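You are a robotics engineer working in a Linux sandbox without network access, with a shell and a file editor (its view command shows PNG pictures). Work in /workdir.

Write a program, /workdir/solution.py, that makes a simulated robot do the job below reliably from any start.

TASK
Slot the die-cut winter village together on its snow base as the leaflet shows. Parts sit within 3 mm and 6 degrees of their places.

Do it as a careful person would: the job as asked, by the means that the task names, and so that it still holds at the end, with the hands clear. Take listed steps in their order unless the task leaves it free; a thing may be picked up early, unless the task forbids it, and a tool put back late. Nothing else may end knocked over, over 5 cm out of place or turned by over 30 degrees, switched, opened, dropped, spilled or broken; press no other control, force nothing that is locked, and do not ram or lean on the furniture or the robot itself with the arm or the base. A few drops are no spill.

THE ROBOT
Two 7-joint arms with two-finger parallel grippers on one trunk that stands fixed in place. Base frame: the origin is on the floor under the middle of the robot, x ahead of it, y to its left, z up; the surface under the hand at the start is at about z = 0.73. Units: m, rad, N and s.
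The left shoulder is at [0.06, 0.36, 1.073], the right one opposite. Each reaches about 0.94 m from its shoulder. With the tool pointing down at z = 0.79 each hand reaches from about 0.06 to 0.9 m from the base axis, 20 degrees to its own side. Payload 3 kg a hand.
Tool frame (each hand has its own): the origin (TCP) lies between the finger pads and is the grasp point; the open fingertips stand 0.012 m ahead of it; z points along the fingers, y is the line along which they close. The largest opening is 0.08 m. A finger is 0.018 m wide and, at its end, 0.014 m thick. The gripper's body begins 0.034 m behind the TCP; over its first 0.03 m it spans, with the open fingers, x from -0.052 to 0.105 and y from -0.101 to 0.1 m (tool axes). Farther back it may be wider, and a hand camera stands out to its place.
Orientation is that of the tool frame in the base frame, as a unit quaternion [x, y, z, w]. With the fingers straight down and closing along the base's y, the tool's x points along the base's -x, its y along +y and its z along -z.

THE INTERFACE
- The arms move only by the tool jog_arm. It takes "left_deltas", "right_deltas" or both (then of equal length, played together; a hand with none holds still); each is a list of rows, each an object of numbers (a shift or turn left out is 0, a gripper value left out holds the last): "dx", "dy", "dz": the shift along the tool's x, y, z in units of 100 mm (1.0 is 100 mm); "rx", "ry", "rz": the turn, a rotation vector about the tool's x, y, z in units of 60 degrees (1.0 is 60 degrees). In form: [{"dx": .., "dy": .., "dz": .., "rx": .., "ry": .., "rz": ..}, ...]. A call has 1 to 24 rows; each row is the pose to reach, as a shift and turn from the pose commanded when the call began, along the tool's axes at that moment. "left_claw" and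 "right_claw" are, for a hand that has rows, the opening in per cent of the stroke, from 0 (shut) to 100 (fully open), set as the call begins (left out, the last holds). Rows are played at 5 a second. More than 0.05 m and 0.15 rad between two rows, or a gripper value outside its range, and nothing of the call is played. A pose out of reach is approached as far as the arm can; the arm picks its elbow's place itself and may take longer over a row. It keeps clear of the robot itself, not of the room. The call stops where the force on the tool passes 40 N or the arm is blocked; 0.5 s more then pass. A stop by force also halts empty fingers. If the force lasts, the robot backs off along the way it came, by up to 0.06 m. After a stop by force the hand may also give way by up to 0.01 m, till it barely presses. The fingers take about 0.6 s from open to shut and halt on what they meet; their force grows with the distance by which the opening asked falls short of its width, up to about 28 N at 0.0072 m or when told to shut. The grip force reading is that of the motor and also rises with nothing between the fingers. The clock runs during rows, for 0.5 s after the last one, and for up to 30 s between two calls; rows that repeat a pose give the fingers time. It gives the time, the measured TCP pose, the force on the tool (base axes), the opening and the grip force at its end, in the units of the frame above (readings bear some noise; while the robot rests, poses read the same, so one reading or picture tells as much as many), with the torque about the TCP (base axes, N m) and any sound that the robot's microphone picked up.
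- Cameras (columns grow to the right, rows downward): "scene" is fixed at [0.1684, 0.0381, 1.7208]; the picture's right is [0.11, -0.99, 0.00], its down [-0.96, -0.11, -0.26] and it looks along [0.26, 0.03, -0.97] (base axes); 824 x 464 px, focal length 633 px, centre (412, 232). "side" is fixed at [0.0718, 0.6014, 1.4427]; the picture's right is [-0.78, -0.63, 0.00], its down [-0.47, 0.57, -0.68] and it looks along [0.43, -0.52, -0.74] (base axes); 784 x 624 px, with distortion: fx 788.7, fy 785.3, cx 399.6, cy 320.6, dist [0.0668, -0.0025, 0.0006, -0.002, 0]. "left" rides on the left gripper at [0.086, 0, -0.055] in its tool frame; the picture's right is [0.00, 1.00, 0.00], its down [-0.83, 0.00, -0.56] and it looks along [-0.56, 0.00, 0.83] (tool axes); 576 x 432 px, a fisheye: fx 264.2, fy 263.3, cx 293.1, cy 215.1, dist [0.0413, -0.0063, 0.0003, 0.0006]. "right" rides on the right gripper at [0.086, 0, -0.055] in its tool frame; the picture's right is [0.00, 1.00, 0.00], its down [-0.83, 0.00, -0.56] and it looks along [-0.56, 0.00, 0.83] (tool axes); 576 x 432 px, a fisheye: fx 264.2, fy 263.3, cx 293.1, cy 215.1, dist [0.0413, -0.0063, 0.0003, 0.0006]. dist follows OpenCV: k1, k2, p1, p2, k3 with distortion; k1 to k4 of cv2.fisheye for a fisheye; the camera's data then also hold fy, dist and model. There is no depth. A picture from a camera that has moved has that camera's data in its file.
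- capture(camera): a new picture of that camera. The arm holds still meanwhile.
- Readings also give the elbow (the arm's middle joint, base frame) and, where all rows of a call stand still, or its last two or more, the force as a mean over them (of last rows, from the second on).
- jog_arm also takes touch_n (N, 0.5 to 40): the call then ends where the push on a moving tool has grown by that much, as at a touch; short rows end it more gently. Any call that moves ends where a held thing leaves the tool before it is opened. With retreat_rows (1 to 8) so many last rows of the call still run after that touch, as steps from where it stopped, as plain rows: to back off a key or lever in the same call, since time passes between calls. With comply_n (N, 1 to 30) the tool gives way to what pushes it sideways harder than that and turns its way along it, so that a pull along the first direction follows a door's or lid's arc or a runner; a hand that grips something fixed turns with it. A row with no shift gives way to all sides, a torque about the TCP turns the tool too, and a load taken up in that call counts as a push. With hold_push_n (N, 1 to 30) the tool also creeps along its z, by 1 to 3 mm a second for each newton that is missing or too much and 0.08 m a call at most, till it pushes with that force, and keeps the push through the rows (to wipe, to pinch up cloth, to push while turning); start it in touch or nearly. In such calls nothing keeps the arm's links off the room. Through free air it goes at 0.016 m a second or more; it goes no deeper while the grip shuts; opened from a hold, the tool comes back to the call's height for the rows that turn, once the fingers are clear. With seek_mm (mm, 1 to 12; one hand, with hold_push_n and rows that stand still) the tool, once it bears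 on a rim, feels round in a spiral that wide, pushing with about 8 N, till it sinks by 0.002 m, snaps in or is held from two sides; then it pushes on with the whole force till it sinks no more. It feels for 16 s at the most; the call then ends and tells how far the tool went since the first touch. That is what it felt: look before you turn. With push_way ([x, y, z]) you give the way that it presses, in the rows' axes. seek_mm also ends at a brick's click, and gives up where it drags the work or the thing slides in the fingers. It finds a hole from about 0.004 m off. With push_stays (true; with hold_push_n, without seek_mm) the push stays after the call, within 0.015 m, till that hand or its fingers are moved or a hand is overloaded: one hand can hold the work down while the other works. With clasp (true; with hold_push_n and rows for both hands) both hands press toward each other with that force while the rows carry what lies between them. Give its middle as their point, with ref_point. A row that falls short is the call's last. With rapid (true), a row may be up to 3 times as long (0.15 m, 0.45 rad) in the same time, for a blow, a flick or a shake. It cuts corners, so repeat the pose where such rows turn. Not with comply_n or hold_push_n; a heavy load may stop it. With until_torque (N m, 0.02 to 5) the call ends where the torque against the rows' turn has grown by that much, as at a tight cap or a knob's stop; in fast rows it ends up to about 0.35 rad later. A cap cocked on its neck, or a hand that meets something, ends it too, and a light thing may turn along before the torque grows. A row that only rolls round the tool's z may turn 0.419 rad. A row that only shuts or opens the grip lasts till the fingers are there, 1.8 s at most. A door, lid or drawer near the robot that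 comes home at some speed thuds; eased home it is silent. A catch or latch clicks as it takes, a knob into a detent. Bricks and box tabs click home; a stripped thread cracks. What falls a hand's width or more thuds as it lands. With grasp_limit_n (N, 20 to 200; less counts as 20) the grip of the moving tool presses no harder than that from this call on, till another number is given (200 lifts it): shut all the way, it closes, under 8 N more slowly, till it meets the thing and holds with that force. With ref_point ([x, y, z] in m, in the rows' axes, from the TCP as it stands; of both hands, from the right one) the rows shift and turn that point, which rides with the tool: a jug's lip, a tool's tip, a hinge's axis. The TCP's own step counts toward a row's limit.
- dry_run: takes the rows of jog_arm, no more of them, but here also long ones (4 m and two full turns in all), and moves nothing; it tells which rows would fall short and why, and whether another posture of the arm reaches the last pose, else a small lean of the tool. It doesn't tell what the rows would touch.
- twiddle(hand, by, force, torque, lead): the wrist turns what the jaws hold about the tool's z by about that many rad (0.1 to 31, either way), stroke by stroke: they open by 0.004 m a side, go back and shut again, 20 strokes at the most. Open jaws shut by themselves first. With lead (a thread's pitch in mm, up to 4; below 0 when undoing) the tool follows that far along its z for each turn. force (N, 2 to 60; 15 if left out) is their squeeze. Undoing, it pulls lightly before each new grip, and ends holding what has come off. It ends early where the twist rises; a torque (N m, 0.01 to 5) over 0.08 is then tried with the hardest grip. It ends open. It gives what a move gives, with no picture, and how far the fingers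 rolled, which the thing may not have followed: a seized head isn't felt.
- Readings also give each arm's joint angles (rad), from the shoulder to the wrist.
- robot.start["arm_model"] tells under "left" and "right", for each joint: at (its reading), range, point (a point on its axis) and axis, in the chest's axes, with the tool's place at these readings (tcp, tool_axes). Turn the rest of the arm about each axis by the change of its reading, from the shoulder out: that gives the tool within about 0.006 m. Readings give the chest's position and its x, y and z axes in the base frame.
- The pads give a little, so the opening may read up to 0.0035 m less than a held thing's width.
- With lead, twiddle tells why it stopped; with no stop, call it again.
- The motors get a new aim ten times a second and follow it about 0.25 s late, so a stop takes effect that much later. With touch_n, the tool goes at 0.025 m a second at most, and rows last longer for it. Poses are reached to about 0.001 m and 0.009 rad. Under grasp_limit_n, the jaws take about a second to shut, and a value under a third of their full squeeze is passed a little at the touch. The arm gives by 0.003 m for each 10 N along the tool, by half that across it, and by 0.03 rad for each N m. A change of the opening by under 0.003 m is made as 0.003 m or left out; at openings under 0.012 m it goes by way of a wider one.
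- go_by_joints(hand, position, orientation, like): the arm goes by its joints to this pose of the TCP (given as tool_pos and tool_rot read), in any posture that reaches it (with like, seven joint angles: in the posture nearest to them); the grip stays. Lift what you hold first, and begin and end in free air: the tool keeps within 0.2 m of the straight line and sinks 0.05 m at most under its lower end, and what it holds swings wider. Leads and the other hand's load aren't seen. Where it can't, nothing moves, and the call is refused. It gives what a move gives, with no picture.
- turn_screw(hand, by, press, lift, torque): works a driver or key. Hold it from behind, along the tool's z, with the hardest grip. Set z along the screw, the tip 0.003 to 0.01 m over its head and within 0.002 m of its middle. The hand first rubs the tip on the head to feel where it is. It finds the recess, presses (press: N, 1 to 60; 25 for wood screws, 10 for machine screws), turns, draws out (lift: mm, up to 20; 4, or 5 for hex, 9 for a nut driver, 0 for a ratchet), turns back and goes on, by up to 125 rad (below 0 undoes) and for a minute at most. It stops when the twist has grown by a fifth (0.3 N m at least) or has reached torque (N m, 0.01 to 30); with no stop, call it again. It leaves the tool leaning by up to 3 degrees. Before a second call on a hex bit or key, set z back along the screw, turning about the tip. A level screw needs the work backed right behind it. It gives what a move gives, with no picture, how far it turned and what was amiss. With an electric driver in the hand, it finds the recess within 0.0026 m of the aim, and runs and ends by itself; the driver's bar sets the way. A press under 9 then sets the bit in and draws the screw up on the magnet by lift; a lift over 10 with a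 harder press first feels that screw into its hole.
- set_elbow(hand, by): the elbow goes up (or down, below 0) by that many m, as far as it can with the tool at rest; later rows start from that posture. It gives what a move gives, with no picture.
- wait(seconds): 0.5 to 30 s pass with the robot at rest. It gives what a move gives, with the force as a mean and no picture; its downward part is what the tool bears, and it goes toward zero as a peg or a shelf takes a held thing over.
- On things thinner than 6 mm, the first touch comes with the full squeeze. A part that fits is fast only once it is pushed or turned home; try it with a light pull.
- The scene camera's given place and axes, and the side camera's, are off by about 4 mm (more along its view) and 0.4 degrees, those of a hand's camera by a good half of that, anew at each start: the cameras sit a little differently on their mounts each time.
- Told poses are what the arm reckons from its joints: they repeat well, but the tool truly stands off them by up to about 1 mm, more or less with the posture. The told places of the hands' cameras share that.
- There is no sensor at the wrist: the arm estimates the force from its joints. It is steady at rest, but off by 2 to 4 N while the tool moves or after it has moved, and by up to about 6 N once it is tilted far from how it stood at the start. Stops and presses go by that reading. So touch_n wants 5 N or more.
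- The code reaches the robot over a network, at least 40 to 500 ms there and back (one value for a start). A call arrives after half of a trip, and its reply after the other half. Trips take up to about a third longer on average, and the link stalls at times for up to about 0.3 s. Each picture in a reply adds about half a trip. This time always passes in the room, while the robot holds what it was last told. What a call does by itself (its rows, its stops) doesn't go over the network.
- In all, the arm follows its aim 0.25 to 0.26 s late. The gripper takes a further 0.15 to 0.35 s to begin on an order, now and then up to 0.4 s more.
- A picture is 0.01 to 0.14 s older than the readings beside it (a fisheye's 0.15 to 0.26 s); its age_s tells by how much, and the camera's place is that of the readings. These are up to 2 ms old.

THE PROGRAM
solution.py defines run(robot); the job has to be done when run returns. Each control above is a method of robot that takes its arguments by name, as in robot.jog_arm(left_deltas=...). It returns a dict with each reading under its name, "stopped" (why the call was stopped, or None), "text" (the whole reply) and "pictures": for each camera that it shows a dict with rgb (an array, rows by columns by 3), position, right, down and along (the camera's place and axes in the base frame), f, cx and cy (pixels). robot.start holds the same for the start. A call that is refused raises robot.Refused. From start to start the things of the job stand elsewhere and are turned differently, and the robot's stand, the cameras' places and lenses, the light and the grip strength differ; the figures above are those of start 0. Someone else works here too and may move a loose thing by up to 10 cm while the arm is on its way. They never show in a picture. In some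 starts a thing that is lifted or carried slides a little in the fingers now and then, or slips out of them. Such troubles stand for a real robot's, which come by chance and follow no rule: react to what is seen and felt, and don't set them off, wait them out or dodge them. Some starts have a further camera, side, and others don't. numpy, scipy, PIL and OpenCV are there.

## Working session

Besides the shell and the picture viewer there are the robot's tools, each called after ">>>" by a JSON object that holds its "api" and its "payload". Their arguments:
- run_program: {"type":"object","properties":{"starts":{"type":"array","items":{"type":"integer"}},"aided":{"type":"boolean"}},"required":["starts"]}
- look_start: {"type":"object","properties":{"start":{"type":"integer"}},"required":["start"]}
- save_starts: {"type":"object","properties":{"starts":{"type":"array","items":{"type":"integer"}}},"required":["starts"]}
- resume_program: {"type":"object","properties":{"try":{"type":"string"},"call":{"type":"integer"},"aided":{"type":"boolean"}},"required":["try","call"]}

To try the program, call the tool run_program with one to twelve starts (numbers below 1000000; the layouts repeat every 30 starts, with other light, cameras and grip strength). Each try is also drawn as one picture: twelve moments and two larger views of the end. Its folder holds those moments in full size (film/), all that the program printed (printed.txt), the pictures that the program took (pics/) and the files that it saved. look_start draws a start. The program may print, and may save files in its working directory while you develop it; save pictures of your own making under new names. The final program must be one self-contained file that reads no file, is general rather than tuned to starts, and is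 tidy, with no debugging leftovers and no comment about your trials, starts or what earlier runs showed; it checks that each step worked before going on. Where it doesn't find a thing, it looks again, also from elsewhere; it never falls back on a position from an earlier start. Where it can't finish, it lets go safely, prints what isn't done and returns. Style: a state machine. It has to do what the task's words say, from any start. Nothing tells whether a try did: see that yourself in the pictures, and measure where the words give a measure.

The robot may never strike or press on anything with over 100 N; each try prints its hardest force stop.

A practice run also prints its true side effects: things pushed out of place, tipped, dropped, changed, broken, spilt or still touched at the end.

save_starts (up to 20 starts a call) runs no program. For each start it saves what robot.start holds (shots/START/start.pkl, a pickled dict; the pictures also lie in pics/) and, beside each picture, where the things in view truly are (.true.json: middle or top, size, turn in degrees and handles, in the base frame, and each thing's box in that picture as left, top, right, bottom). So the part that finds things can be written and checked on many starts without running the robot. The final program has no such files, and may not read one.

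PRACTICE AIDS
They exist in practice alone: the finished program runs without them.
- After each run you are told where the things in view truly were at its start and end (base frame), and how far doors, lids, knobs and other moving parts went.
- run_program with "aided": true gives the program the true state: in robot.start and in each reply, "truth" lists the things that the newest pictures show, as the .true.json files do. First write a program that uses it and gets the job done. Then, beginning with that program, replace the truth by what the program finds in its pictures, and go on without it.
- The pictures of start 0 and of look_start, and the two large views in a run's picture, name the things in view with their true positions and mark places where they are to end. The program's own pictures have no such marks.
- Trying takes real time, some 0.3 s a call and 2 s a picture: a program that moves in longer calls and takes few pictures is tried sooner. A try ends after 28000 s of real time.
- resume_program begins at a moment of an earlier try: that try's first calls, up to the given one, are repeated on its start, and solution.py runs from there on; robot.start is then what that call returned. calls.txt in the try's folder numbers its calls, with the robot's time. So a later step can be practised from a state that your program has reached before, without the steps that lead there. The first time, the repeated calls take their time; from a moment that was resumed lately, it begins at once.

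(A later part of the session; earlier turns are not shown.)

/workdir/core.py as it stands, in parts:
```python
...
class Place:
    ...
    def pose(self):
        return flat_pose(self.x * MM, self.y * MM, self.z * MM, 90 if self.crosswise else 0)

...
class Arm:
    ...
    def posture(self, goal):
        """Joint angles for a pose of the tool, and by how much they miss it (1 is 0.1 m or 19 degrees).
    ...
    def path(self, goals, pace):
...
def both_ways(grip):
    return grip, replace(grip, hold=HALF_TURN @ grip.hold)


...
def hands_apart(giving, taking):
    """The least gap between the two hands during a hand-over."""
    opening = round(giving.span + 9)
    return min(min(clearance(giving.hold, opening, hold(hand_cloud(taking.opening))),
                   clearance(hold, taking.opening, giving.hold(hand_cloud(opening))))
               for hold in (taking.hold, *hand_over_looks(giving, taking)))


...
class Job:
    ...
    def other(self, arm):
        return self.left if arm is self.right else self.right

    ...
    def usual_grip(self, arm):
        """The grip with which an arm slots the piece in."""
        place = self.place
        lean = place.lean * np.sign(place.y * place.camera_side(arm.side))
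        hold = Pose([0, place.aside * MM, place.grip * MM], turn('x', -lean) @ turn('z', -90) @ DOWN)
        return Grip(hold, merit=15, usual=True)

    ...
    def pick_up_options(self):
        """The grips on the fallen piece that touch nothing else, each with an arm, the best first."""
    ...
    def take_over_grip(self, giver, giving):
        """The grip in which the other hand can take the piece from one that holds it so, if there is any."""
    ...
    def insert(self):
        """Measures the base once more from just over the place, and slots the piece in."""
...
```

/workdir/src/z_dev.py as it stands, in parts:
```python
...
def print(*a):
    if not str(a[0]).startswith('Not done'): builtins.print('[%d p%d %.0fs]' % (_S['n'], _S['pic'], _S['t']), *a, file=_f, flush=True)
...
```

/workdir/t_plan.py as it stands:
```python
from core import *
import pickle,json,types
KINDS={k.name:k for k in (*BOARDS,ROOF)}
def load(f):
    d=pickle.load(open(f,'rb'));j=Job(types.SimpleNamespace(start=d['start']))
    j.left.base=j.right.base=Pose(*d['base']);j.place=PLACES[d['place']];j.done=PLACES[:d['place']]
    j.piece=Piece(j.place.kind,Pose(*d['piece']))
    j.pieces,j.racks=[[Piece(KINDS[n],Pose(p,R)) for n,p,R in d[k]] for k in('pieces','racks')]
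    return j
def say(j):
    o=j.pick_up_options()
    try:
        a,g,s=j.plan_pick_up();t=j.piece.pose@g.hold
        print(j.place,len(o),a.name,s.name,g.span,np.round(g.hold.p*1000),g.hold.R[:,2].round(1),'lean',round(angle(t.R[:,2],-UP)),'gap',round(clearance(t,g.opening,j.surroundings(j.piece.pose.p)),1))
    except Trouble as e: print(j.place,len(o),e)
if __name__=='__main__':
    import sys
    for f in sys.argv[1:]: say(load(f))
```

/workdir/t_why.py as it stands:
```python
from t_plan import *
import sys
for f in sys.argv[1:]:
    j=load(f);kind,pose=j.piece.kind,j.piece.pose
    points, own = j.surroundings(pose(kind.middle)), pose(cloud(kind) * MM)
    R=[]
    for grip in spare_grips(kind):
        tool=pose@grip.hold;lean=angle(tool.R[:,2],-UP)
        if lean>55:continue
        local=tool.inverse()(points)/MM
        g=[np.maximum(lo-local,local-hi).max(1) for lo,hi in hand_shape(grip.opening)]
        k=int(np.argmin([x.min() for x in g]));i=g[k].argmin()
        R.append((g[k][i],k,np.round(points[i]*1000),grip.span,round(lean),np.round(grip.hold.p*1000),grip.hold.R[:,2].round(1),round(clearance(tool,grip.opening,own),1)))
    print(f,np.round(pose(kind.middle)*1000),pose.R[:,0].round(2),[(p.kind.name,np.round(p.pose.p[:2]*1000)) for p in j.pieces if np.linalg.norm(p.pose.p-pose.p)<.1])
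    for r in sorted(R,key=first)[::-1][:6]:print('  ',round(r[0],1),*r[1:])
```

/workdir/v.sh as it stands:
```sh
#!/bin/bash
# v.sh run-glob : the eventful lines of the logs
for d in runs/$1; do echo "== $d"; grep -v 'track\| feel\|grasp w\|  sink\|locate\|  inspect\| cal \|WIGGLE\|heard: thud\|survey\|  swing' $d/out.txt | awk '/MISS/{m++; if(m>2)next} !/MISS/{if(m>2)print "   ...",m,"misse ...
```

>>> {"api": "run_program", "payload": {"starts": [49,59,53,48,51,58], "aided": true}}

```text
start 49: the program ran to its end; ended at 1123 s after 428 calls; force stops 0; side effects: none; picture: runs/024_start49/film.png
truly, at the start (base frame, m): night sky backdrop middle [0.71, 0.267, 0.798], turned -90.0 degrees; red cottage side middle [0.5, 0.31, 0.768], turned -90.0 degrees; red cottage gable middle [0.57, 0.224, 0.78], turned -90.0 degrees; red cottage side middle [0.5, -0.322, 0.768], turned -90.0 degrees; red cottage gable middle [0.71, -0.3, 0.78], turned -90.0 degrees; blue cottage side middle [0.5, 0.224, 0.768], turned -90.0 degrees; blue cottage gable middle [0.64, 0.31, 0.78], turned -90.0 degrees; blue cottage side middle [0.5, -0.192, 0.768], turned -90.0 degrees; blue cottage gable middle [0.57, -0.214, 0.78], turned -90.0 degrees; green forked fir half middle [0.57, 0.31, 0.78], turned -90.0 degrees; teal starred fir half middle [0.64, 0.224, 0.786], turned -90.0 degrees; green forked fir half middle [0.64, -0.214, 0.78], turned -90.0 degrees; teal starred fir half middle [0.71, -0.214, 0.786], turned -90.0 degrees; green forked fir half middle [0.57, -0.3, 0.78], turned -90.0 degrees; teal starred fir half middle [0.64, -0.3, 0.786], turned -90.0 degrees; board snowman middle [0.5, -0.257, 0.776], turned -90.0 degrees
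truly, at the end (base frame, m): night sky backdrop middle [0.692, -0.013, 0.8], turned -89.0 degrees; red cottage side middle [0.642, 0.057, 0.77], turned 1.0 degrees; red cottage gable middle [0.664, 0.035, 0.782], turned -89.0 degrees; red cottage side middle [0.642, 0.012, 0.77], turned -179.0 degrees; red cottage gable middle [0.715, -0.317, 0.78], turned -90.0 degrees; blue cottage side middle [0.643, -0.039, 0.77], turned 1.0 degrees; blue cottage gable middle [0.641, 0.292, 0.78], turned -90.0 degrees; blue cottage side middle [0.643, -0.084, 0.77], turned -179.0 degrees; blue cottage gable middle [0.607, -0.179, 0.753], turned 132.0 degrees; green forked fir half middle [0.571, 0.291, 0.78], turned -90.0 degrees; teal starred fir half middle [0.642, 0.206, 0.786], turned -90.0 degrees; green forked fir half middle [0.645, -0.233, 0.78], turned -89.0 degrees; teal starred fir half middle [0.715, -0.231, 0.786], turned -89.0 degrees; green forked fir half middle [0.575, -0.319, 0.78], turned -90.0 degrees; teal starred fir half middle [0.646, -0.318, 0.786], turned -90.0 degrees; board snowman middle [0.601, -0.119, 0.778], turned -89.0 degrees

start 59: the program ran to its end; ended at 1701 s after 616 calls; force stops 0; side effects: none; picture: runs/024_start59/film.png
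truly, at the start (base frame, m): night sky backdrop middle [0.71, 0.317, 0.798], turned -90.0 degrees; red cottage side middle [0.5, 0.36, 0.768], turned -90.0 degrees; red cottage gable middle [0.57, 0.274, 0.78], turned -90.0 degrees; red cottage side middle [0.5, -0.272, 0.768], turned -90.0 degrees; red cottage gable middle [0.71, -0.25, 0.78], turned -90.0 degrees; blue cottage side middle [0.5, 0.274, 0.768], turned -90.0 degrees; blue cottage gable middle [0.64, 0.36, 0.78], turned -90.0 degrees; blue cottage side middle [0.5, -0.142, 0.768], turned -90.0 degrees; blue cottage gable middle [0.57, -0.164, 0.78], turned -90.0 degrees; green forked fir half middle [0.57, 0.36, 0.78], turned -90.0 degrees; teal starred fir half middle [0.64, 0.274, 0.786], turned -90.0 degrees; green forked fir half middle [0.64, -0.164, 0.78], turned -90.0 degrees; teal starred fir half middle [0.71, -0.164, 0.786], turned -90.0 degrees; green forked fir half middle [0.57, -0.25, 0.78], turned -90.0 degrees; teal starred fir half middle [0.64, -0.25, 0.786], turned -90.0 degrees; board snowman middle [0.5, -0.207, 0.776], turned -90.0 degrees
truly, at the end (base frame, m): night sky backdrop middle [0.691, 0.055, 0.8], turned -90.0 degrees; red cottage side middle [0.639, 0.125, 0.77], turned 0.0 degrees; red cottage gable middle [0.661, 0.103, 0.782], turned -90.0 degrees; red cottage side middle [0.639, 0.08, 0.77], turned 180.0 degrees; red cottage gable middle [0.71, -0.25, 0.78], turned -90.0 degrees; blue cottage side middle [0.638, 0.03, 0.77], turned 0.0 degrees; blue cottage gable middle [0.64, 0.36, 0.78], turned -90.0 degrees; blue cottage side middle [0.639, -0.015, 0.77], turned 180.0 degrees; blue cottage gable middle [0.615, -0.132, 0.754], turned -85.0 degrees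; green forked fir half middle [0.57, 0.36, 0.78], turned -90.0 degrees; teal starred fir half middle [0.64, 0.274, 0.786], turned -90.0 degrees; green forked fir half middle [0.64, -0.165, 0.78], turned -90.0 degrees; teal starred fir half middle [0.71, -0.164, 0.786], turned -90.0 degrees; green forked fir half middle [0.57, -0.25, 0.78], turned -90.0 degrees; teal starred fir half middle [0.64, -0.25, 0.786], turned -90.0 degrees; board snowman middle [0.597, -0.051, 0.778], turned -90.0 degrees

start 53: the program ran to its end; ended at 2172 s after 888 calls; force stops 1, the hardest at 40 N; side effects: none; picture: runs/024_start53/film.png
truly, at the start (base frame, m): night sky backdrop middle [0.61, 0.367, 0.798], turned -90.0 degrees; red cottage side middle [0.4, 0.41, 0.768], turned -90.0 degrees; red cottage gable middle [0.47, 0.324, 0.78], turned -90.0 degrees; red cottage side middle [0.4, -0.222, 0.768], turned -90.0 degrees; red cottage gable middle [0.61, -0.2, 0.78], turned -90.0 degrees; blue cottage side middle [0.4, 0.324, 0.768], turned -90.0 degrees; blue cottage gable middle [0.54, 0.41, 0.78], turned -90.0 degrees; blue cottage side middle [0.4, -0.092, 0.768], turned -90.0 degrees; blue cottage gable middle [0.47, -0.114, 0.78], turned -90.0 degrees; green forked fir half middle [0.47, 0.41, 0.78], turned -90.0 degrees; teal starred fir half middle [0.54, 0.324, 0.786], turned -90.0 degrees; green forked fir half middle [0.54, -0.114, 0.78], turned -90.0 degrees; teal starred fir half middle [0.61, -0.114, 0.786], turned -90.0 degrees; green forked fir half middle [0.47, -0.2, 0.78], turned -90.0 degrees; teal starred fir half middle [0.54, -0.2, 0.786], turned -90.0 degrees; board snowman middle [0.4, -0.157, 0.776], turned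 -90.0 degrees
truly, at the end (base frame, m): night sky backdrop middle [0.588, 0.105, 0.8], turned -90.0 degrees; red cottage side middle [0.539, 0.175, 0.77], turned 0.0 degrees; red cottage gable middle [0.516, 0.153, 0.782], turned 90.0 degrees; red cottage side middle [0.539, 0.131, 0.77], turned 180.0 degrees; red cottage gable middle [0.562, 0.153, 0.782], turned 90.0 degrees; blue cottage side middle [0.539, 0.079, 0.77], turned 0.0 degrees; blue cottage gable middle [0.517, 0.057, 0.782], turned -90.0 degrees; blue cottage side middle [0.539, 0.035, 0.77], turned -180.0 degrees; blue cottage gable middle [0.561, 0.057, 0.782], turned -90.0 degrees; green forked fir half middle [0.561, 0.217, 0.782], turned -90.0 degrees; teal starred fir half middle [0.561, 0.217, 0.797], turned 0.0 degrees; green forked fir half middle [0.561, -0.007, 0.782], turned -90.0 degrees; teal starred fir half middle [0.561, -0.008, 0.797], turned 180.0 degrees; green forked fir half middle [0.501, 0.213, 0.782], turned -90.0 degrees; teal starred fir half middle [0.501, 0.213, 0.797], turned 180.0 degrees; board snowman middle [0.497, -0.001, 0.778], turned -90.0 degrees

start 48: the program ran to its end; ended at 961 s after 440 calls; force stops 0; side effects: none; picture: runs/024_start48/film.png
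truly, at the start (base frame, m): night sky backdrop middle [0.56, 0.217, 0.798], turned -90.0 degrees; red cottage side middle [0.35, 0.26, 0.768], turned -90.0 degrees; red cottage gable middle [0.42, 0.174, 0.78], turned -90.0 degrees; red cottage side middle [0.35, -0.372, 0.768], turned -90.0 degrees; red cottage gable middle [0.56, -0.35, 0.78], turned -90.0 degrees; blue cottage side middle [0.35, 0.174, 0.768], turned -90.0 degrees; blue cottage gable middle [0.49, 0.26, 0.78], turned -90.0 degrees; blue cottage side middle [0.35, -0.242, 0.768], turned -90.0 degrees; blue cottage gable middle [0.42, -0.264, 0.78], turned -90.0 degrees; green forked fir half middle [0.42, 0.26, 0.78], turned -90.0 degrees; teal starred fir half middle [0.49, 0.174, 0.786], turned -90.0 degrees; green forked fir half middle [0.49, -0.264, 0.78], turned -90.0 degrees; teal starred fir half middle [0.56, -0.264, 0.786], turned -90.0 degrees; green forked fir half middle [0.42, -0.35, 0.78], turned -90.0 degrees; teal starred fir half middle [0.49, -0.35, 0.786], turned -90.0 degrees; board snowman middle [0.35, -0.307, 0.776], turned -90.0 degrees
truly, at the end (base frame, m): night sky backdrop middle [0.541, -0.046, 0.8], turned -90.0 degrees; red cottage side middle [0.489, 0.025, 0.77], turned 0.0 degrees; red cottage gable middle [0.511, 0.003, 0.782], turned -90.0 degrees; red cottage side middle [0.489, -0.018, 0.77], turned 180.0 degrees; red cottage gable middle [0.478, -0.048, 0.793], turned -91.0 degrees; blue cottage side middle [0.489, -0.073, 0.77], turned 0.0 degrees; blue cottage gable middle [0.49, 0.26, 0.78], turned -90.0 degrees; blue cottage side middle [0.489, -0.116, 0.77], turned 180.0 degrees; blue cottage gable middle [0.512, -0.094, 0.782], turned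 -90.0 degrees; green forked fir half middle [0.42, 0.26, 0.78], turned -90.0 degrees; teal starred fir half middle [0.49, 0.174, 0.786], turned -90.0 degrees; green forked fir half middle [0.49, -0.264, 0.78], turned -90.0 degrees; teal starred fir half middle [0.56, -0.264, 0.786], turned -90.0 degrees; green forked fir half middle [0.42, -0.35, 0.78], turned -90.0 degrees; teal starred fir half middle [0.49, -0.35, 0.786], turned -90.0 degrees; board snowman middle [0.447, -0.151, 0.778], turned -90.0 degrees

start 51: the program ran to its end; ended at 1167 s after 573 calls; force stops 0; side effects: none; picture: runs/024_start51/film.png
truly, at the start (base frame, m): night sky backdrop middle [0.61, 0.217, 0.798], turned -90.0 degrees; red cottage side middle [0.4, 0.26, 0.768], turned -90.0 degrees; red cottage gable middle [0.47, 0.174, 0.78], turned -90.0 degrees; red cottage side middle [0.4, -0.372, 0.768], turned -90.0 degrees; red cottage gable middle [0.61, -0.35, 0.78], turned -90.0 degrees; blue cottage side middle [0.4, 0.174, 0.768], turned -90.0 degrees; blue cottage gable middle [0.54, 0.26, 0.78], turned -90.0 degrees; blue cottage side middle [0.4, -0.242, 0.768], turned -90.0 degrees; blue cottage gable middle [0.47, -0.264, 0.78], turned -90.0 degrees; green forked fir half middle [0.47, 0.26, 0.78], turned -90.0 degrees; teal starred fir half middle [0.54, 0.174, 0.786], turned -90.0 degrees; green forked fir half middle [0.54, -0.264, 0.78], turned -90.0 degrees; teal starred fir half middle [0.61, -0.264, 0.786], turned -90.0 degrees; green forked fir half middle [0.47, -0.35, 0.78], turned -90.0 degrees; teal starred fir half middle [0.54, -0.35, 0.786], turned -90.0 degrees; board snowman middle [0.4, -0.307, 0.776], turned -90.0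 degrees
truly, at the end (base frame, m): night sky backdrop middle [0.588, -0.046, 0.8], turned -90.0 degrees; red cottage side middle [0.538, 0.025, 0.77], turned 0.0 degrees; red cottage gable middle [0.561, 0.002, 0.782], turned -90.0 degrees; red cottage side middle [0.539, -0.02, 0.77], turned 180.0 degrees; red cottage gable middle [0.516, 0.003, 0.782], turned -90.0 degrees; blue cottage side middle [0.539, -0.071, 0.77], turned 0.0 degrees; blue cottage gable middle [0.516, -0.093, 0.782], turned -90.0 degrees; blue cottage side middle [0.539, -0.116, 0.77], turned 0.0 degrees; blue cottage gable middle [0.561, -0.094, 0.782], turned -90.0 degrees; green forked fir half middle [0.561, 0.067, 0.782], turned -90.0 degrees; teal starred fir half middle [0.561, 0.066, 0.797], turned 0.0 degrees; green forked fir half middle [0.561, -0.158, 0.782], turned -90.0 degrees; teal starred fir half middle [0.561, -0.158, 0.797], turned 178.0 degrees; green forked fir half middle [0.5, 0.063, 0.782], turned -90.0 degrees; teal starred fir half middle [0.5, 0.063, 0.797], turned 180.0 degrees; board snowman middle [0.497, -0.151, 0.778], turned -90.0 degrees

start 58: the program ran to its end; ended at 1488 s after 736 calls; force stops 0; side effects: none; picture: runs/024_start58/film.png
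truly, at the start (base frame, m): night sky backdrop middle [0.66, 0.317, 0.798], turned -90.0 degrees; red cottage side middle [0.45, 0.36, 0.768], turned -90.0 degrees; red cottage gable middle [0.52, 0.274, 0.78], turned -90.0 degrees; red cottage side middle [0.45, -0.272, 0.768], turned -90.0 degrees; red cottage gable middle [0.66, -0.25, 0.78], turned -90.0 degrees; blue cottage side middle [0.45, 0.274, 0.768], turned -90.0 degrees; blue cottage gable middle [0.59, 0.36, 0.78], turned -90.0 degrees; blue cottage side middle [0.45, -0.142, 0.768], turned -90.0 degrees; blue cottage gable middle [0.52, -0.164, 0.78], turned -90.0 degrees; green forked fir half middle [0.52, 0.36, 0.78], turned -90.0 degrees; teal starred fir half middle [0.59, 0.274, 0.786], turned -90.0 degrees; green forked fir half middle [0.59, -0.164, 0.78], turned -90.0 degrees; teal starred fir half middle [0.66, -0.164, 0.786], turned -90.0 degrees; green forked fir half middle [0.52, -0.25, 0.78], turned -90.0 degrees; teal starred fir half middle [0.59, -0.25, 0.786], turned -90.0 degrees; board snowman middle [0.45, -0.207, 0.776], turned -90.0 degrees
truly, at the end (base frame, m): night sky backdrop middle [0.637, 0.055, 0.8], turned 90.0 degrees; red cottage side middle [0.588, 0.126, 0.77], turned 0.0 degrees; red cottage gable middle [0.611, 0.104, 0.782], turned -90.0 degrees; red cottage side middle [0.589, 0.081, 0.77], turned -180.0 degrees; red cottage gable middle [0.566, 0.103, 0.782], turned -90.0 degrees; blue cottage side middle [0.588, 0.03, 0.77], turned 0.0 degrees; blue cottage gable middle [0.566, 0.007, 0.782], turned -90.0 degrees; blue cottage side middle [0.588, -0.015, 0.77], turned -180.0 degrees; blue cottage gable middle [0.611, 0.008, 0.782], turned -90.0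 degrees; green forked fir half middle [0.61, 0.167, 0.782], turned -90.0 degrees; teal starred fir half middle [0.61, 0.167, 0.797], turned -1.0 degrees; green forked fir half middle [0.611, -0.056, 0.782], turned -90.0 degrees; teal starred fir half middle [0.611, -0.056, 0.797], turned -180.0 degrees; green forked fir half middle [0.55, 0.164, 0.782], turned -90.0 degrees; teal starred fir half middle [0.55, 0.164, 0.797], turned 180.0 degrees; board snowman middle [0.546, -0.05, 0.778], turned -90.0 degrees
```

```bash
cd /workdir && ./v.sh '024_start[45]9' 175 42; ./v.sh '024_start48' 175 30
```

```text
== runs/024_start49
[0 p0 0s] drops {9: 0.4632269094047968, 13: 0.760318479302573, 7: 0.5823342336514277}
[198 p36 354s] DROP 7 blue gable at (26.5, -48) [0.66, -0.043, 0.93]
[198 p36 354s] CARRY: the blue gable is no longer held
[209 p40 375s]   measure 0.96 [606.0, -198.0, 753.0] n [-0.17, 0.01, 0.99] up [-0.39, -0.92, -0.06] err [-1.3, -1.0, -0.2] 156.0 94
[209 p40 375s] PLAN blue gable at (26.5, -48) right span 58.2 hold [6.0, 6.0, 23.0] [-1.0, -0.2, -0.2] lean 24 gap PUT_DOWN ROUGH
[213 p40 407s] PICK_UP: the fingers met something on their way to the piece
[225 p44 428s]   measure 0.96 [606.0, -198.0, 753.0] n [-0.16, 0.02, 0.99] up [-0.39, -0.92, -0.05] err [-1.5, -1.2, 0.4] 156.0 94
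[225 p44 428s] PLAN blue gable at (26.5, -48) right span 58.2 hold [6.0, 6.0, 23.0] [-1.0, -0.2, -0.2] lean 24 gap PUT_DOWN ROUGH
[229 p44 458s] PICK_UP: the fingers met something on their way to the piece
[241 p48 479s]   measure 0.97 [606.0, -198.0, 753.0] n [-0.16, 0.01, 0.99] up [-0.39, -0.92, -0.06] err [-1.5, -1.1, -0.0] 156.0 94
[241 p48 479s] PLAN blue gable at (26.5, -48) right span 58.8 hold [8.0, 12.0, 28.0] [-1.0, -0.0, -0.1] lean 12 gap PUT_DOWN ROUGH
[246 p48 512s] PICK_UP: the piece is not between the fingers
[258 p52 534s]   measure 0.94 [626.0, -178.0, 756.0] n [-0.02, 0.28, 0.96] up [-0.97, 0.22, -0.08] err [-1.0, -1.2, 0.0] 76.0 95
[258 p52 534s] PLAN blue gable at (26.5, -48) right span 51.2 hold [6.0, 0.0, 28.0] [-1.0, 0.2, -0.1] lean 12 gap PUT_DOWN ROUGH
[262 p52 565s] PICK_UP: the fingers met something on their way to the piece
[274 p56 590s]   measure 0.94 [626.0, -178.0, 754.0] n [-0.18, 0.23, 0.96] up [-0.96, 0.18, -0.22] err [-0.8, -0.9, -0.5] 76.0 103
[274 p56 590s] PLAN blue gable at (26.5, -48) right span 57.7 hold [8.0, 5.0, 26.0] [-1.0, -0.0, -0.1] lean 24 gap PUT_DOWN ROUGH
[278 p56 618s] PICK_UP: the fingers met something on their way to the piece
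[290 p60 641s]   measure 0.94 [625.0, -178.0, 755.0] n [-0.18, 0.24, 0.95] up [-0.96, 0.19, -0.22] err [-1.4, -1.0, 0.8] 76.0 103
[290 p60 641s] PLAN blue gable at (26.5, -48) right span 58.7 hold [8.0, 0.0, 18.0] [-1.0, -0.0, -0.1] lean 24 gap PUT_DOWN ROUGH
[294 p60 671s] PICK_UP: the fingers met something on their way to the piece
[306 p64 695s]   measure 0.94 [625.0, -179.0, 755.0] n [-0.17, 0.24, 0.96] up [-0.96, 0.18, -0.22] err [-1.5, -0.5, 0.8] 76.0 103
[306 p64 695s] PLAN blue gable at (26.5, -48) right span 55.6 hold [8.0, -8.0, 11.0] [-1.0, -0.1, -0.1] lean 24 gap PUT_DOWN ROUGH
[310 p64 726s] PICK_UP: the fingers met something on their way to the piece
[322 p68 749s]   measure 0.94 [625.0, -178.0, 755.0] n [-0.17, 0.24, 0.96] up [-0.96, 0.19, -0.22] err [-1.5, -0.3, 0.7] 76.0 103
[322 p68 749s] PLAN blue gable at (26.5, -48) right span 60.2 hold [9.0, -3.0, 18.0] [-0.9, -0.4, 0.1] lean 36 gap PUT_DOWN ROUGH
[327 p68 782s]   take right w 26.9 [10.7, -3.3, -2.7] F [-1.9, -6.3, 27.0] 0.94 err [-1.5, -0.3, 0.7] 76.0 103
[328 p68 784s] PICK_UP: the blue gable is no longer held
[340 p72 806s]   measure 0.96 [609.0, -177.0, 752.0] n [0.2, -0.01, 0.98] up [0.72, 0.68, -0.15] err [-1.4, -0.9, -0.1] 132.0 98
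[340 p72 806s] PLAN blue gable at (26.5, -48) right span 64.5 hold [12.0, 2.0, 24.0] [-0.9, 0.4, 0.0] lean 18 gap PUT_DOWN 
[344 p72 838s] PICK_UP: the fingers met something on their way to the piece
[356 p76 863s]   measure 0.95 [609.0, -177.0, 752.0] n [0.2, -0.01, 0.98] up [0.72, 0.68, -0.15] err [-1.3, -1.1, -0.1] 132.0 98
[356 p76 863s] PLAN blue gable at (26.5, -48) right span 64.5 hold [12.0, 2.0, 24.0] [-0.9, 0.4, 0.0] lean 18 gap PUT_DOWN 
[360 p76 897s] PICK_UP: the fingers met something on their way to the piece
[372 p80 923s]   measure 0.96 [609.0, -177.0, 752.0] n [0.21, -0.0, 0.98] up [0.72, 0.68, -0.15] err [-1.5, -1.2, 0.1] 132.0 98
[372 p80 923s] PLAN blue gable at (26.5, -48) right span 55.3 hold [7.0, -10.0, 8.0] [-0.7, 0.5, 0.5] lean 36 gap PUT_DOWN ROUGH
[376 p80 953s] PICK_UP: the fingers met something on their way to the piece
[388 p84 978s]   measure 0.96 [609.0, -177.0, 752.0] n [0.2, -0.0, 0.98] up [0.72, 0.68, -0.15] err [-1.2, -0.9, -0.1] 132.0 98
[388 p84 978s] PLAN blue gable at (26.5, -48) right span 46.8 hold [7.0, -16.0, 36.0] [-1.0, -0.0, 0.3] lean 12 gap PUT_DOWN ROUGH
[392 p84 1010s] PICK_UP: the fingers met something on their way to the piece
[404 p88 1035s]   measure 0.96 [609.0, -177.0, 752.0] n [0.21, -0.0, 0.98] up [0.72, 0.68, -0.16] err [-1.4, -1.2, 0.1] 132.0 98
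[404 p88 1035s] PLAN blue gable at (26.5, -48) right span 46.7 hold [7.0, -16.0, 36.0] [-1.0, -0.0, 0.3] lean 12 gap PUT_DOWN ROUGH
== runs/024_start59
[0 p0 0s] drops {11: 0.2656329772636419, 4: 0.026456765975980567, 7: 0.20320511354447168}
[62 p16 119s] STOP stopped in row 7 (left hand): the held thing left the tool; the commanded pose is now the measured one
[62 p16 119s] CARRY: stopped in row 7 (left hand): the held thing left the tool; the commanded pose is now the measured one
[73 p20 144s]   measure 0.96 [759.0, 238.0, 770.0] n [-0.28, -0.04, 0.96] up [0.96, 0.01, 0.28] err [-0.6, 0.1, -0.5] -89.0 74
[73 p20 144s] PLAN backdrop at (53, 0) left span 20 hold [11.0, -45.0, -10.0] [-1.0, 0.0, -0.2] lean 5 gap 4.0 
[78 p20 184s]   take left w 18.8 [3.0, 0.0, 0.6] F [-0.3, 0.7, 2.1] 0.96 err [-0.6, 0.1, -0.5] -89.0 74
[91 p22 211s]   take right w 3.2 [-0.0, 0.0, 0.2] F [1.2, 1.6, -1.4] 0.97 err [-0.3, 1.0, 0.4] -180.0 46
[176 p34 363s] DROP 4 blue side at (4, -70.5) [0.55, -0.098, 0.859]
[176 p34 363s] CARRY: the blue side is no longer held
[188 p38 386s]   measure 0.96 [544.0, -101.0, 753.0] n [-0.12, -0.08, 0.99] up [0.42, 0.9, 0.13] err [-0.8, 0.6, 0.0] -26.0 83
[188 p38 386s] PLAN blue side at (4, -70.5) right span 40.5 hold [10.0, 0.0, 12.0] [-1.0, 0.0, 0.0] lean 9 gap PUT_DOWN 
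[192 p38 415s] PICK_UP: the fingers met something on their way to the piece
[204 p42 440s]   measure 0.96 [544.0, -101.0, 753.0] n [-0.13, -0.08, 0.99] up [0.42, 0.9, 0.13] err [-0.8, 0.4, 0.7] -26.0 83
[204 p42 440s] PLAN blue side at (4, -70.5) right span 41.0 hold [12.0, 0.0, 17.0] [-0.8, 0.0, -0.6] lean 29 gap PUT_DOWN 
[208 p42 467s] PICK_UP: the fingers met something on their way to the piece
[220 p46 491s]   measure 0.97 [544.0, -100.0, 752.0] n [-0.12, -0.08, 0.99] up [0.42, 0.9, 0.13] err [-0.8, 0.9, -0.1] -26.0 83
[220 p46 491s] PLAN blue side at (4, -70.5) right span 40.5 hold [11.0, 5.0, 12.0] [-1.0, 0.2, 0.0] lean 18 gap PUT_DOWN 
[225 p46 520s] PICK_UP: the piece is not between the fingers
[237 p50 544s]   measure 0.97 [539.0, -106.0, 749.0] n [0.0, -0.01, 1.0] up [0.28, 0.96, 0.01] err [-1.1, -0.0, 0.7] -16.0 90
[237 p50 544s] PLAN blue side at (4, -70.5) right span 40.5 hold [10.0, -6.0, 12.0] [-1.0, 0.0, 0.0] lean 0 gap PUT_DOWN 
[242 p50 574s]   take right w 40.0 [1.0, 0.1, 0.0] F [1.4, -2.8, -0.5] 0.97 err [-1.1, -0.0, 0.7] -16.0 90
[252 p50 594s] PUT_DOWN blue side at (4, -70.5)
[262 p54 616s]   measure 0.97 [505.0, -20.0, 748.0] n [0.0, -0.02, 1.0] up [0.0, 1.0, 0.02] err [-1.3, 0.1, 0.3] 0.0 90
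[262 p54 616s] PLAN blue side at (4, -70.5) left span 40.5 hold [10.0, 0.0, 12.0] [-1.0, 0.0, 0.0] lean 0 gap PUT_DOWN 
[268 p54 651s]   take left w 40.0 [1.7, -0.3, 0.0] F [-0.5, -0.9, -0.1] 0.97 err [-0.2, -1.2, -0.0] 0.0 90
[278 p54 672s] PUT_DOWN blue side at (4, -70.5)
[289 p58 698s]   measure 0.97 [499.0, -21.0, 749.0] n [0.01, -0.01, 1.0] up [-0.01, 1.0, 0.01] err [-1.0, 0.4, 0.7] 0.0 90
[289 p58 698s] PLAN blue side at (4, -70.5) left span 40.5 hold [11.0, 5.0, 12.0] [-1.0, 0.2, 0.0] lean 12 gap PUT_DOWN 
[295 p58 733s]   take left w 39.6 [1.2, -0.5, 0.0] F [-1.0, 0.0, 0.8] 0.97 err [0.1, -0.9, 0.3] 0.0 90
[305 p58 758s] PUT_DOWN blue side at (4, -70.5)
[316 p62 785s]   measure 0.97 [507.0, -31.0, 749.0] n [0.0, -0.01, 1.0] up [-0.01, -1.0, -0.01] err [-1.0, -0.3, 1.0] 180.0 90
[316 p62 785s] PLAN blue side at (4, -70.5) left span 40.5 hold [10.0, -6.0, 12.0] [-1.0, 0.0, 0.0] lean 0 gap PUT_DOWN 
[322 p62 822s]   take left w 40.0 [1.0, -0.3, 0.0] F [-2.3, -1.1, 2.7] 0.97 err [0.0, -1.6, 0.6] 180.0 90
[332 p62 843s] PUT_DOWN blue side at (4, -70.5)
[343 p66 870s]   measure 0.97 [492.0, -30.0, 749.0] n [0.01, 0.01, 1.0] up [0.01, -1.0, 0.01] err [-0.7, 0.0, 0.5] -179.0 90
[343 p66 870s] PLAN blue side at (4, -70.5) left span 41.0 hold [11.0, 0.0, 16.0] [-1.0, 0.0, 0.2] lean 12 gap 5.5 
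[349 p66 904s]   take left w 39.6 [1.4, 0.0, -0.2] F [-1.3, 0.8, 2.0] 0.97 err [0.3, -1.3, 0.2] -179.0 90
[362 p68 927s]   take right w 2.4 [0.0, -0.1, -0.8] F [3.0, 0.8, 0.1] 0.97 err [0.1, -1.2, 0.2] 180.0 51
[429 p77 1046s] DROP 7 blue gable at (26.5, -48) [0.635, -0.043, 0.93]
[429 p77 1046s] CARRY: the blue gable is no longer held
[440 p81 1064s]   measure 0.96 [618.0, -132.0, 755.0] n [-0.18, -0.03, 0.98] up [0.98, 0.08, 0.19] err [-1.1, -0.0, 0.5] -85.0 79
[440 p81 1064s] PICK_UP: the fingers cannot get at the fallen blue gable
== runs/024_start48
[0 p0 0s] drops {8: 0.9865085737165822, 17: 0.38186175690055146, 15: 0.37432390909203395}
[187 p35 366s]   MISS [0.6, -0.1, 8.5]
[190 p35 371s]   MISS [-0.1, 0.0, 8.2]
[229 p40 439s] DROP 8 red gable at (-18.5, 48) [0.468, 0.002, 0.908]
[229 p40 439s] CARRY: the red gable is no longer held
[235 p41 450s]   sight 0 None
[239 p42 459s]   sight 0.27 [0.52, -0.01, 0.74]
[243 p43 470s]   sight 0 None
[247 p44 479s]   sight 0.48 [0.5, -0.03, 0.77]
[251 p45 492s]   sight 0 None
[256 p46 506s]   sight 0 None
[260 p47 515s]   sight 0 None
[264 p48 524s]   sight 0 None
[268 p49 535s]   sight 0 None
[272 p50 544s]   sight 0 None
[277 p51 556s]   sight 0 None
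[281 p52 565s]   sight 0 None
[285 p53 574s]   sight 0 None
[289 p54 583s]   sight 0 None
[293 p55 592s]   sight 0 None
[297 p56 602s]   sight 0 None
[301 p57 611s]   sight 0 None
[305 p58 620s]   sight 0 None
[309 p59 631s]   sight 0 None
[313 p60 640s]   sight 0 None
[318 p61 654s]   sight 0 None
[322 p62 663s]   sight 0 None
[326 p63 672s]   sight 0 None
[330 p64 683s]   sight 0 None
[334 p65 691s]   sight 0 None
```

```bash
cd /workdir && grep -H -B3 'STOP.*left the tool' runs/*/out.txt | grep -v '^--' | grep 'locate\|STOP\|take' | cut -c1-150; ./v.sh '024_start5[138]' 150 70 | grep -v 'measure\| take\|no longer held\|sight'
```

```text
runs/010_start2/out.txt:[61 p15 112s] STOP stopped in row 10 (left hand): the held thing left the tool; the commanded pose is now the measured one
runs/015_start2/out.txt-[99 p22 174s] locate red side at (4, 70.5) left GRASP (0.93, 1.0) moved [0.5, 0.4] yaw -0.1
runs/015_start2/out.txt:[104 p22 185s] STOP stopped in row 10 (left hand): the held thing left the tool; the commanded pose is now the measured one
runs/016_start44/out.txt-[79 p19 156s] locate snowman at (-38, -106) right GRASP (0.83, 1.0) moved [0.1, -0.4] yaw 179.9
runs/016_start44/out.txt:[84 p19 167s] STOP stopped in row 9 (right hand): the held thing left the tool; the commanded pose is now the measured one
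runs/021_start2/out.txt-[350 p60 607s] locate forked fir half at (-34, 108) right GRASP (0.79, 1.0) moved [-1.3, 0.4] yaw -179.7
runs/021_start2/out.txt:[355 p60 617s] STOP stopped in row 10 (right hand): the held thing left the tool; the commanded pose is now the measured one
runs/022_start3/out.txt-[184 p35 342s]   take left w 39.8 [2.0, 0.0, -0.1] F [-1.3, 0.2, 0.0] (0.96, 1.0) err [-0.5, 0.3, -0.1] -83.0 90
runs/022_start3/out.txt:[187 p35 349s] STOP stopped (left hand): the held thing left the tool; the commanded pose is now the measured one
runs/022_start3/out.txt-[202 p39 398s]   take left w 23.0 [0.1, 0.0, 0.0] F [-2.1, 1.6, -1.5] (0.91, 1.0) err [-1.1, -0.1, 1.1] -142.0 104
runs/022_start3/out.txt:[204 p39 401s] STOP stopped in row 8 (left hand): the held thing left the tool; the commanded pose is now the measured one
runs/024_start53/out.txt-[282 p56 794s]   take left w 40.0 [1.6, 0.0, -0.2] F [0.6, 0.6, 1.4] 0.96 err [-0.2, -0.5, -0.1] -178.0 90
runs/024_start53/out.txt:[285 p56 802s] STOP stopped (left hand): the held thing left the tool; the commanded pose is now the measured one
runs/024_start59/out.txt-[57 p16 108s] locate backdrop at (53, 0) left GRASP (0.96, 1.0) moved [0.6, -0.2] yaw 0.1
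runs/024_start59/out.txt:[62 p16 119s] STOP stopped in row 7 (left hand): the held thing left the tool; the commanded pose is now the measured one
== runs/024_start51
[0 p0 0s] drops {4: 0.7295186334336626, 15: 0.5939635481951352, 16: 0.06955908241926523}
[62 p16 121s]   MISS [0.6, -0.4, 8.0]
[65 p16 126s]   MISS [-0.4, -0.1, 8.2]
[145 p27 269s] DROP 4 blue side at (4, -70.5) [0.519, -0.126, 0.858]
[157 p31 292s] PLAN blue side at (4, -70.5) right span 40.5 hold [10.0, -6.0, 12.0] [-1.0, 0.0, 0.0] lean 0 gap PUT_DOWN 
[172 p31 344s] PUT_DOWN blue side at (4, -70.5)
[183 p35 369s] PLAN blue side at (4, -70.5) left span 41.0 hold [10.0, 0.0, 1.0] [-1.0, 0.0, 0.0] lean 0 gap 7.0 
[432 p72 832s] DROP 15 starred fir half at (26, 112) [0.558, 0.084, 0.909]
[443 p76 862s] PLAN starred fir half at (26, 112) left span 44.0 hold [12.0, 0.0, 0.0] [-0.8, 0.0, 0.6] lean 36 gap 20.0 
[488 p81 975s] DROP 16 starred fir half at (26, -112) [0.591, -0.223, 0.908]
[499 p85 1004s] PLAN starred fir half at (26, -112) right span 44.0 hold [10.0, 0.0, 1.0] [-1.0, 0.0, 0.0] lean 0 gap 20.0 
[565 p95 1154s] ADJUST backdrop at (53, 0)
[573 p96 1167s] cpu 164
== runs/024_start53
[0 p0 0s] drops {6: 0.9196574711140747, 1: 0.672249769039904, 2: 0.5151143926709444}
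[84 p19 176s] DROP 1 snowman at (-38, -106) [0.496, -0.001, 0.865]
[96 p23 202s] PLAN snowman at (-38, -106) left span 18.0 hold [10.0, 0.0, 37.0] [-1.0, 0.0, 0.0] lean 27 gap PUT_DOWN 
[101 p23 233s] PICK_UP: the fingers met something on their way to the piece
[114 p27 264s] PLAN snowman at (-38, -106) left span 11.7 hold [4.0, 10.0, 32.0] [-0.6, -0.6, -0.5] lean 12 gap PUT_DOWN ROUGH
[117 p27 291s]   POSTURE 0.13 left [0.46, -0.07, 0.97] q[1.29, 0.21, -0.51, 2.16, 0.4, 0.69, 2.07] elb[0.14, 0.24, 1.37]
[120 p27 298s] STOP stopped in row 1 (left hand): the force on the tool passed its limit at 40 N (the readings are from after the stop); the commanded
[120 p27 298s] PICK_UP: the piece is not between the fingers
[133 p31 331s] PLAN snowman at (-38, -106) left span 7.7 hold [3.0, 12.0, 31.0] [-0.4, -0.8, -0.5] lean 12 gap PUT_DOWN ROUGH
[138 p31 361s] PICK_UP: the fingers met something on their way to the piece
[151 p35 391s] PLAN snowman at (-38, -106) left span 56.5 hold [10.0, -9.0, 19.0] [-1.0, -0.0, -0.0] lean 0 gap PUT_DOWN ROUGH
[167 p35 450s] PUT_DOWN snowman at (-38, -106)
[177 p39 475s] PLAN snowman at (-38, -106) left span 26.0 hold [10.0, 0.0, 11.0] [-1.0, 0.0, 0.0] lean 5 gap 11.0 
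[181 p39 506s] PICK_UP: the fingers met something on their way to the piece
[193 p43 536s] PLAN snowman at (-38, -106) left span 26.0 hold [10.0, 0.0, 11.0] [-1.0, 0.0, 0.0] lean 0 gap 11.0 
[240 p48 652s] DROP 2 red side at (4, 70.5) [0.49, 0.25, 0.864]
[252 p52 677s] PLAN red side at (4, 70.5) left span 47.4 hold [4.0, -10.0, 23.0] [-0.9, 0.3, -0.3] lean 12 gap PUT_DOWN ROUGH
[267 p52 734s] PUT_DOWN red side at (4, 70.5)
[277 p56 758s] PLAN red side at (4, 70.5) left span 41.0 hold [10.0, 0.0, 6.0] [-1.0, 0.0, 0.0] lean 0 gap 6.0 
[279 p56 786s]   POSTURE 0.03 left [0.42, 0.17, 0.97] q[0.41, -0.27, 0.07, 2.66, 0.02, 0.75, 2.06] elb[0.05, 0.36, 1.4]
[295 p60 828s] PLAN red side at (4, 70.5) left span 41.0 hold [10.0, 0.0, 1.0] [-1.0, 0.0, 0.0] lean 0 gap 7.0 
[399 p74 1055s] DROP 6 red gable at (26.5, 48) [0.56, 0.152, 0.93]
[430 p80 1124s] CARRY: the right arm would have to stick its elbow out
[437 p80 1142s] PUT_DOWN red gable at (26.5, 48)
[448 p84 1165s] PLAN red gable at (26.5, 48) right span 48.0 hold [10.0, 0.0, 1.0] [-1.0, 0.0, 0.0] lean 0 gap 14.5 
[547 p101 1408s] ELBOW -502.3 [0.3602, -0.2066, 0.9679] [0.475, -0.504, -0.003, 2.866, 0.0, 0.775, -1.098]
[548 p101 1410s] ELBOW -492.2 [0.3595, -0.2072, 0.943] [0.473, -0.438, 0.0, 2.89, -0.003, 0.691, -1.094]
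[550 p102 1417s] ELBOW -502.2 [0.3596, -0.2072, 0.9684] [0.473, -0.504, 0.0, 2.864, -0.003, 0.784, -1.094]
[555 p103 1428s] ELBOW -482.5 [0.3908, -0.2978, 0.9685] [0.197, -0.504, -0.01, 2.864, -0.009, 0.782, -1.375]
== runs/024_start58
[0 p0 0s] drops {0: 0.7439715061342497, 7: 0.31011657136566595, 9: 0.3306035982001124}
[64 p16 119s] DROP 0 backdrop at (53, 0) [0.638, 0.055, 0.935]
[75 p20 143s] PLAN backdrop at (53, 0) left span 3.0 hold [0.0, 0.0, 86.0] [0.0, -0.0, -1.0] lean 7 gap CARRY 
[227 p41 429s] DROP 7 blue gable at (26.5, -48) [0.584, -0.041, 0.93]
[238 p45 446s] PLAN blue gable at (26.5, -48) left span 48.0 hold [12.0, 0.0, 3.0] [-0.9, 0.0, 0.4] lean 37 gap 2.5 
[247 p45 487s] REFUSED go_by_joints it found no way there; nothing moved
[307 p53 590s] DROP 9 blue gable at (-18.5, -48) [0.578, 0.183, 0.907]
[498 p100 1048s] PLAN blue gable at (-18.5, -48) left span 3.0 hold [0.0, -12.0, 51.0] [0.0, 0.0, -1.0] lean 6 gap PUT_DOWN 
[512 p100 1091s] PUT_DOWN blue gable at (-18.5, -48)
[523 p104 1112s] PLAN blue gable at (-18.5, -48) left span 3.0 hold [0.0, 0.0, 58.0] [0.0, 0.2, -1.0] lean 9 gap CARRY 
[718 p135 1461s] ADJUST backdrop at (53, 0)
[728 p136 1476s] ADJUST backdrop at (53, 0)
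[736 p137 1488s] cpu 371
```

```bash
cd /workdir && grep -h -B1 'fingers met' runs/024_start{49,59,53}/out.txt | grep feel | cut -c1-100; cat > /tmp/t3.py <<'E'
import sys; sys.path.insert(0,'/workdir')
from t_plan import *
j=load('runs/024_start59/plan262.pkl')
print([(p.kind.name,np.round(p.pose.p[:2]*1000)) for p in j.pieces if np.linalg.norm(p.pose.p-j.piece.pose.p)<.15], j.piece.pose.p)
o=j.pick_up_options();n=0
for arm,g in o:
    if g.rough or g.span<40.9: continue
    tool=arm.base@j.piece.pose@g.hold
    print(arm.name,g.span,np.round(g.hold.p*1000),tool.R[:,0].round(1),j.take_over_grip(arm,g) is not None,[round(hands_apart(g,t),1) for t in both_ways(j.usual_grip(j.other(arm)))],arm.posture(tool)[1].round(2))
    n+=1
    if n>14:break
E
python /tmp/t3.py; python t_why.py runs/024_start59/plan440.pkl runs/024_start49/plan209.pkl
```

```text
[213 p40 407s]   feel True rest [-0.4, -0.1, 3.7] F [-1.4, 1.6, 1.9] w 67.7
[229 p44 458s]   feel True rest [-0.8, -0.1, 3.7] F [-1.2, 1.9, 2.2] w 67.0
[262 p52 565s]   feel True rest [-1.3, 1.2, 10.2] F [-1.8, 0.3, 2.8] w 60.0
[278 p56 618s]   feel True rest [-3.4, 5.0, 16.4] F [-0.7, 1.3, 4.4] w 66.5
[294 p60 671s]   feel True rest [-3.5, 4.0, 13.0] F [-0.7, 0.1, 1.5] w 67.4
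[310 p64 726s]   feel True rest [-2.2, 5.1, 16.0] F [-1.2, -0.4, 3.0] w 64.6
[344 p72 838s]   feel True rest [-0.7, 5.1, 14.9] F [-1.1, 1.9, 1.8] w 73.4
[360 p76 897s]   feel True rest [-0.9, 4.2, 14.8] F [-0.5, -0.6, 3.2] w 73.4
[376 p80 953s]   feel True rest [-4.9, 0.2, 8.8] F [-0.6, -0.6, 1.9] w 64.1
[392 p84 1010s]   feel True rest [0.6, -2.4, 8.8] F [-1.6, -0.5, 1.7] w 55.7
[408 p88 1065s]   feel True rest [0.0, -1.8, 8.6] F [-2.1, 0.6, 1.0] w 55.2
[424 p92 1116s]   feel True rest [-0.5, 4.8, 14.7] F [0.3, 1.1, 3.1] w 74.2
[192 p38 415s]   feel True rest [0.2, 0.1, 3.4] F [0.0, -1.5, -0.2] w 49.2
[208 p42 467s]   feel True rest [0.3, 1.1, 3.0] F [-2.2, -1.1, -0.3] w 50.4
[480 p93 1225s]   feel True rest [-1.2, 1.6, 4.9] F [-0.9, 0.5, -0.4] w 51.2
[508 p101 1324s]   feel True rest [-1.1, 1.4, 4.6] F [-0.2, -0.6, 2.0] w 51.2
[524 p105 1380s]   feel True rest [-1.4, 0.2, 5.0] F [0.0, -0.1, -0.1] w 51.2
[552 p113 1483s]   feel True rest [-0.9, 1.6, 4.7] F [-0.2, 0.9, 2.0] w 51.2
[101 p23 233s]   feel True rest [-1.4, 0.7, 3.4] F [-2.2, 1.5, 3.9] w 27.0
[138 p31 361s]   feel True rest [0.4, 2.5, 10.8] F [0.0, -1.7, -0.3] w 17.0
[181 p39 506s]   feel True rest [0.5, 0.2, 4.1] F [1.8, 0.9, 0.2] w 34.6
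[('blue gable', array([ -65., -219.])), ('roof', array([-178.,  -33.]))] [-0.12917104 -0.0910862  -0.01002337]
runs/024_start59/plan440.pkl [ -16. -187.   -3.] [-0.18 -0.03  0.98] [('forked fir half', array([   5., -219.]))]
   -0.3 6 [ -64. -292.   38.] 24 47 [12.  0. -6.] [-0.8  0.   0.6] 0.9
   -0.9 6 [ -64. -291.   25.] 48.0 35 [12.  0.  3.] [-0.9  0.   0.4] 4.5
   -0.9 6 [ -64. -291.   25.] 48.0 47 [12.  0.  0.] [-0.8  0.   0.6] 4.5
   -2.1 6 [ -64. -290.   23.] 48.0 47 [12.  0.  5.] [-0.8  0.   0.6] 4.5
   -2.1 6 [ -64. -290.   23.] 48.0 35 [12.  0.  8.] [-0.9  0.   0.4] 4.5
   -2.3 6 [ -38. -112.   48.] 48.0 23 [11.  0.  6.] [-1.   0.   0.2] 4.5
runs/024_start49/plan209.pkl [ -28. -203.   -5.] [-0.17  0.01  0.99] [('forked fir half', array([   5., -219.]))]
   -1.3 6 [ -66. -293.   38.] 64.5 10 [10. -6. 24.] [-1.  0.  0.] 4.5
   -1.3 6 [ -66. -293.   38.] 64.5 21 [ 5. -5. 24.] [-1.  -0.2  0. ] 4.5
   -1.3 6 [ -66. -293.   38.] 64.5 21 [11. -5. 24.] [-1.  -0.2  0. ] 4.5
   -1.3 6 [ -66. -293.   38.] 64.5 21 [ 5. -5. 24.] [-1.  -0.2  0. ] 4.5
   -1.3 6 [ -66. -293.   38.] 64.5 21 [11. -5. 24.] [-1.  -0.2  0. ] 4.5
   -1.3 6 [ -66. -293.   38.] 64.5 10 [10.  0. 24.] [-1.  0.  0.] 4.5
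```

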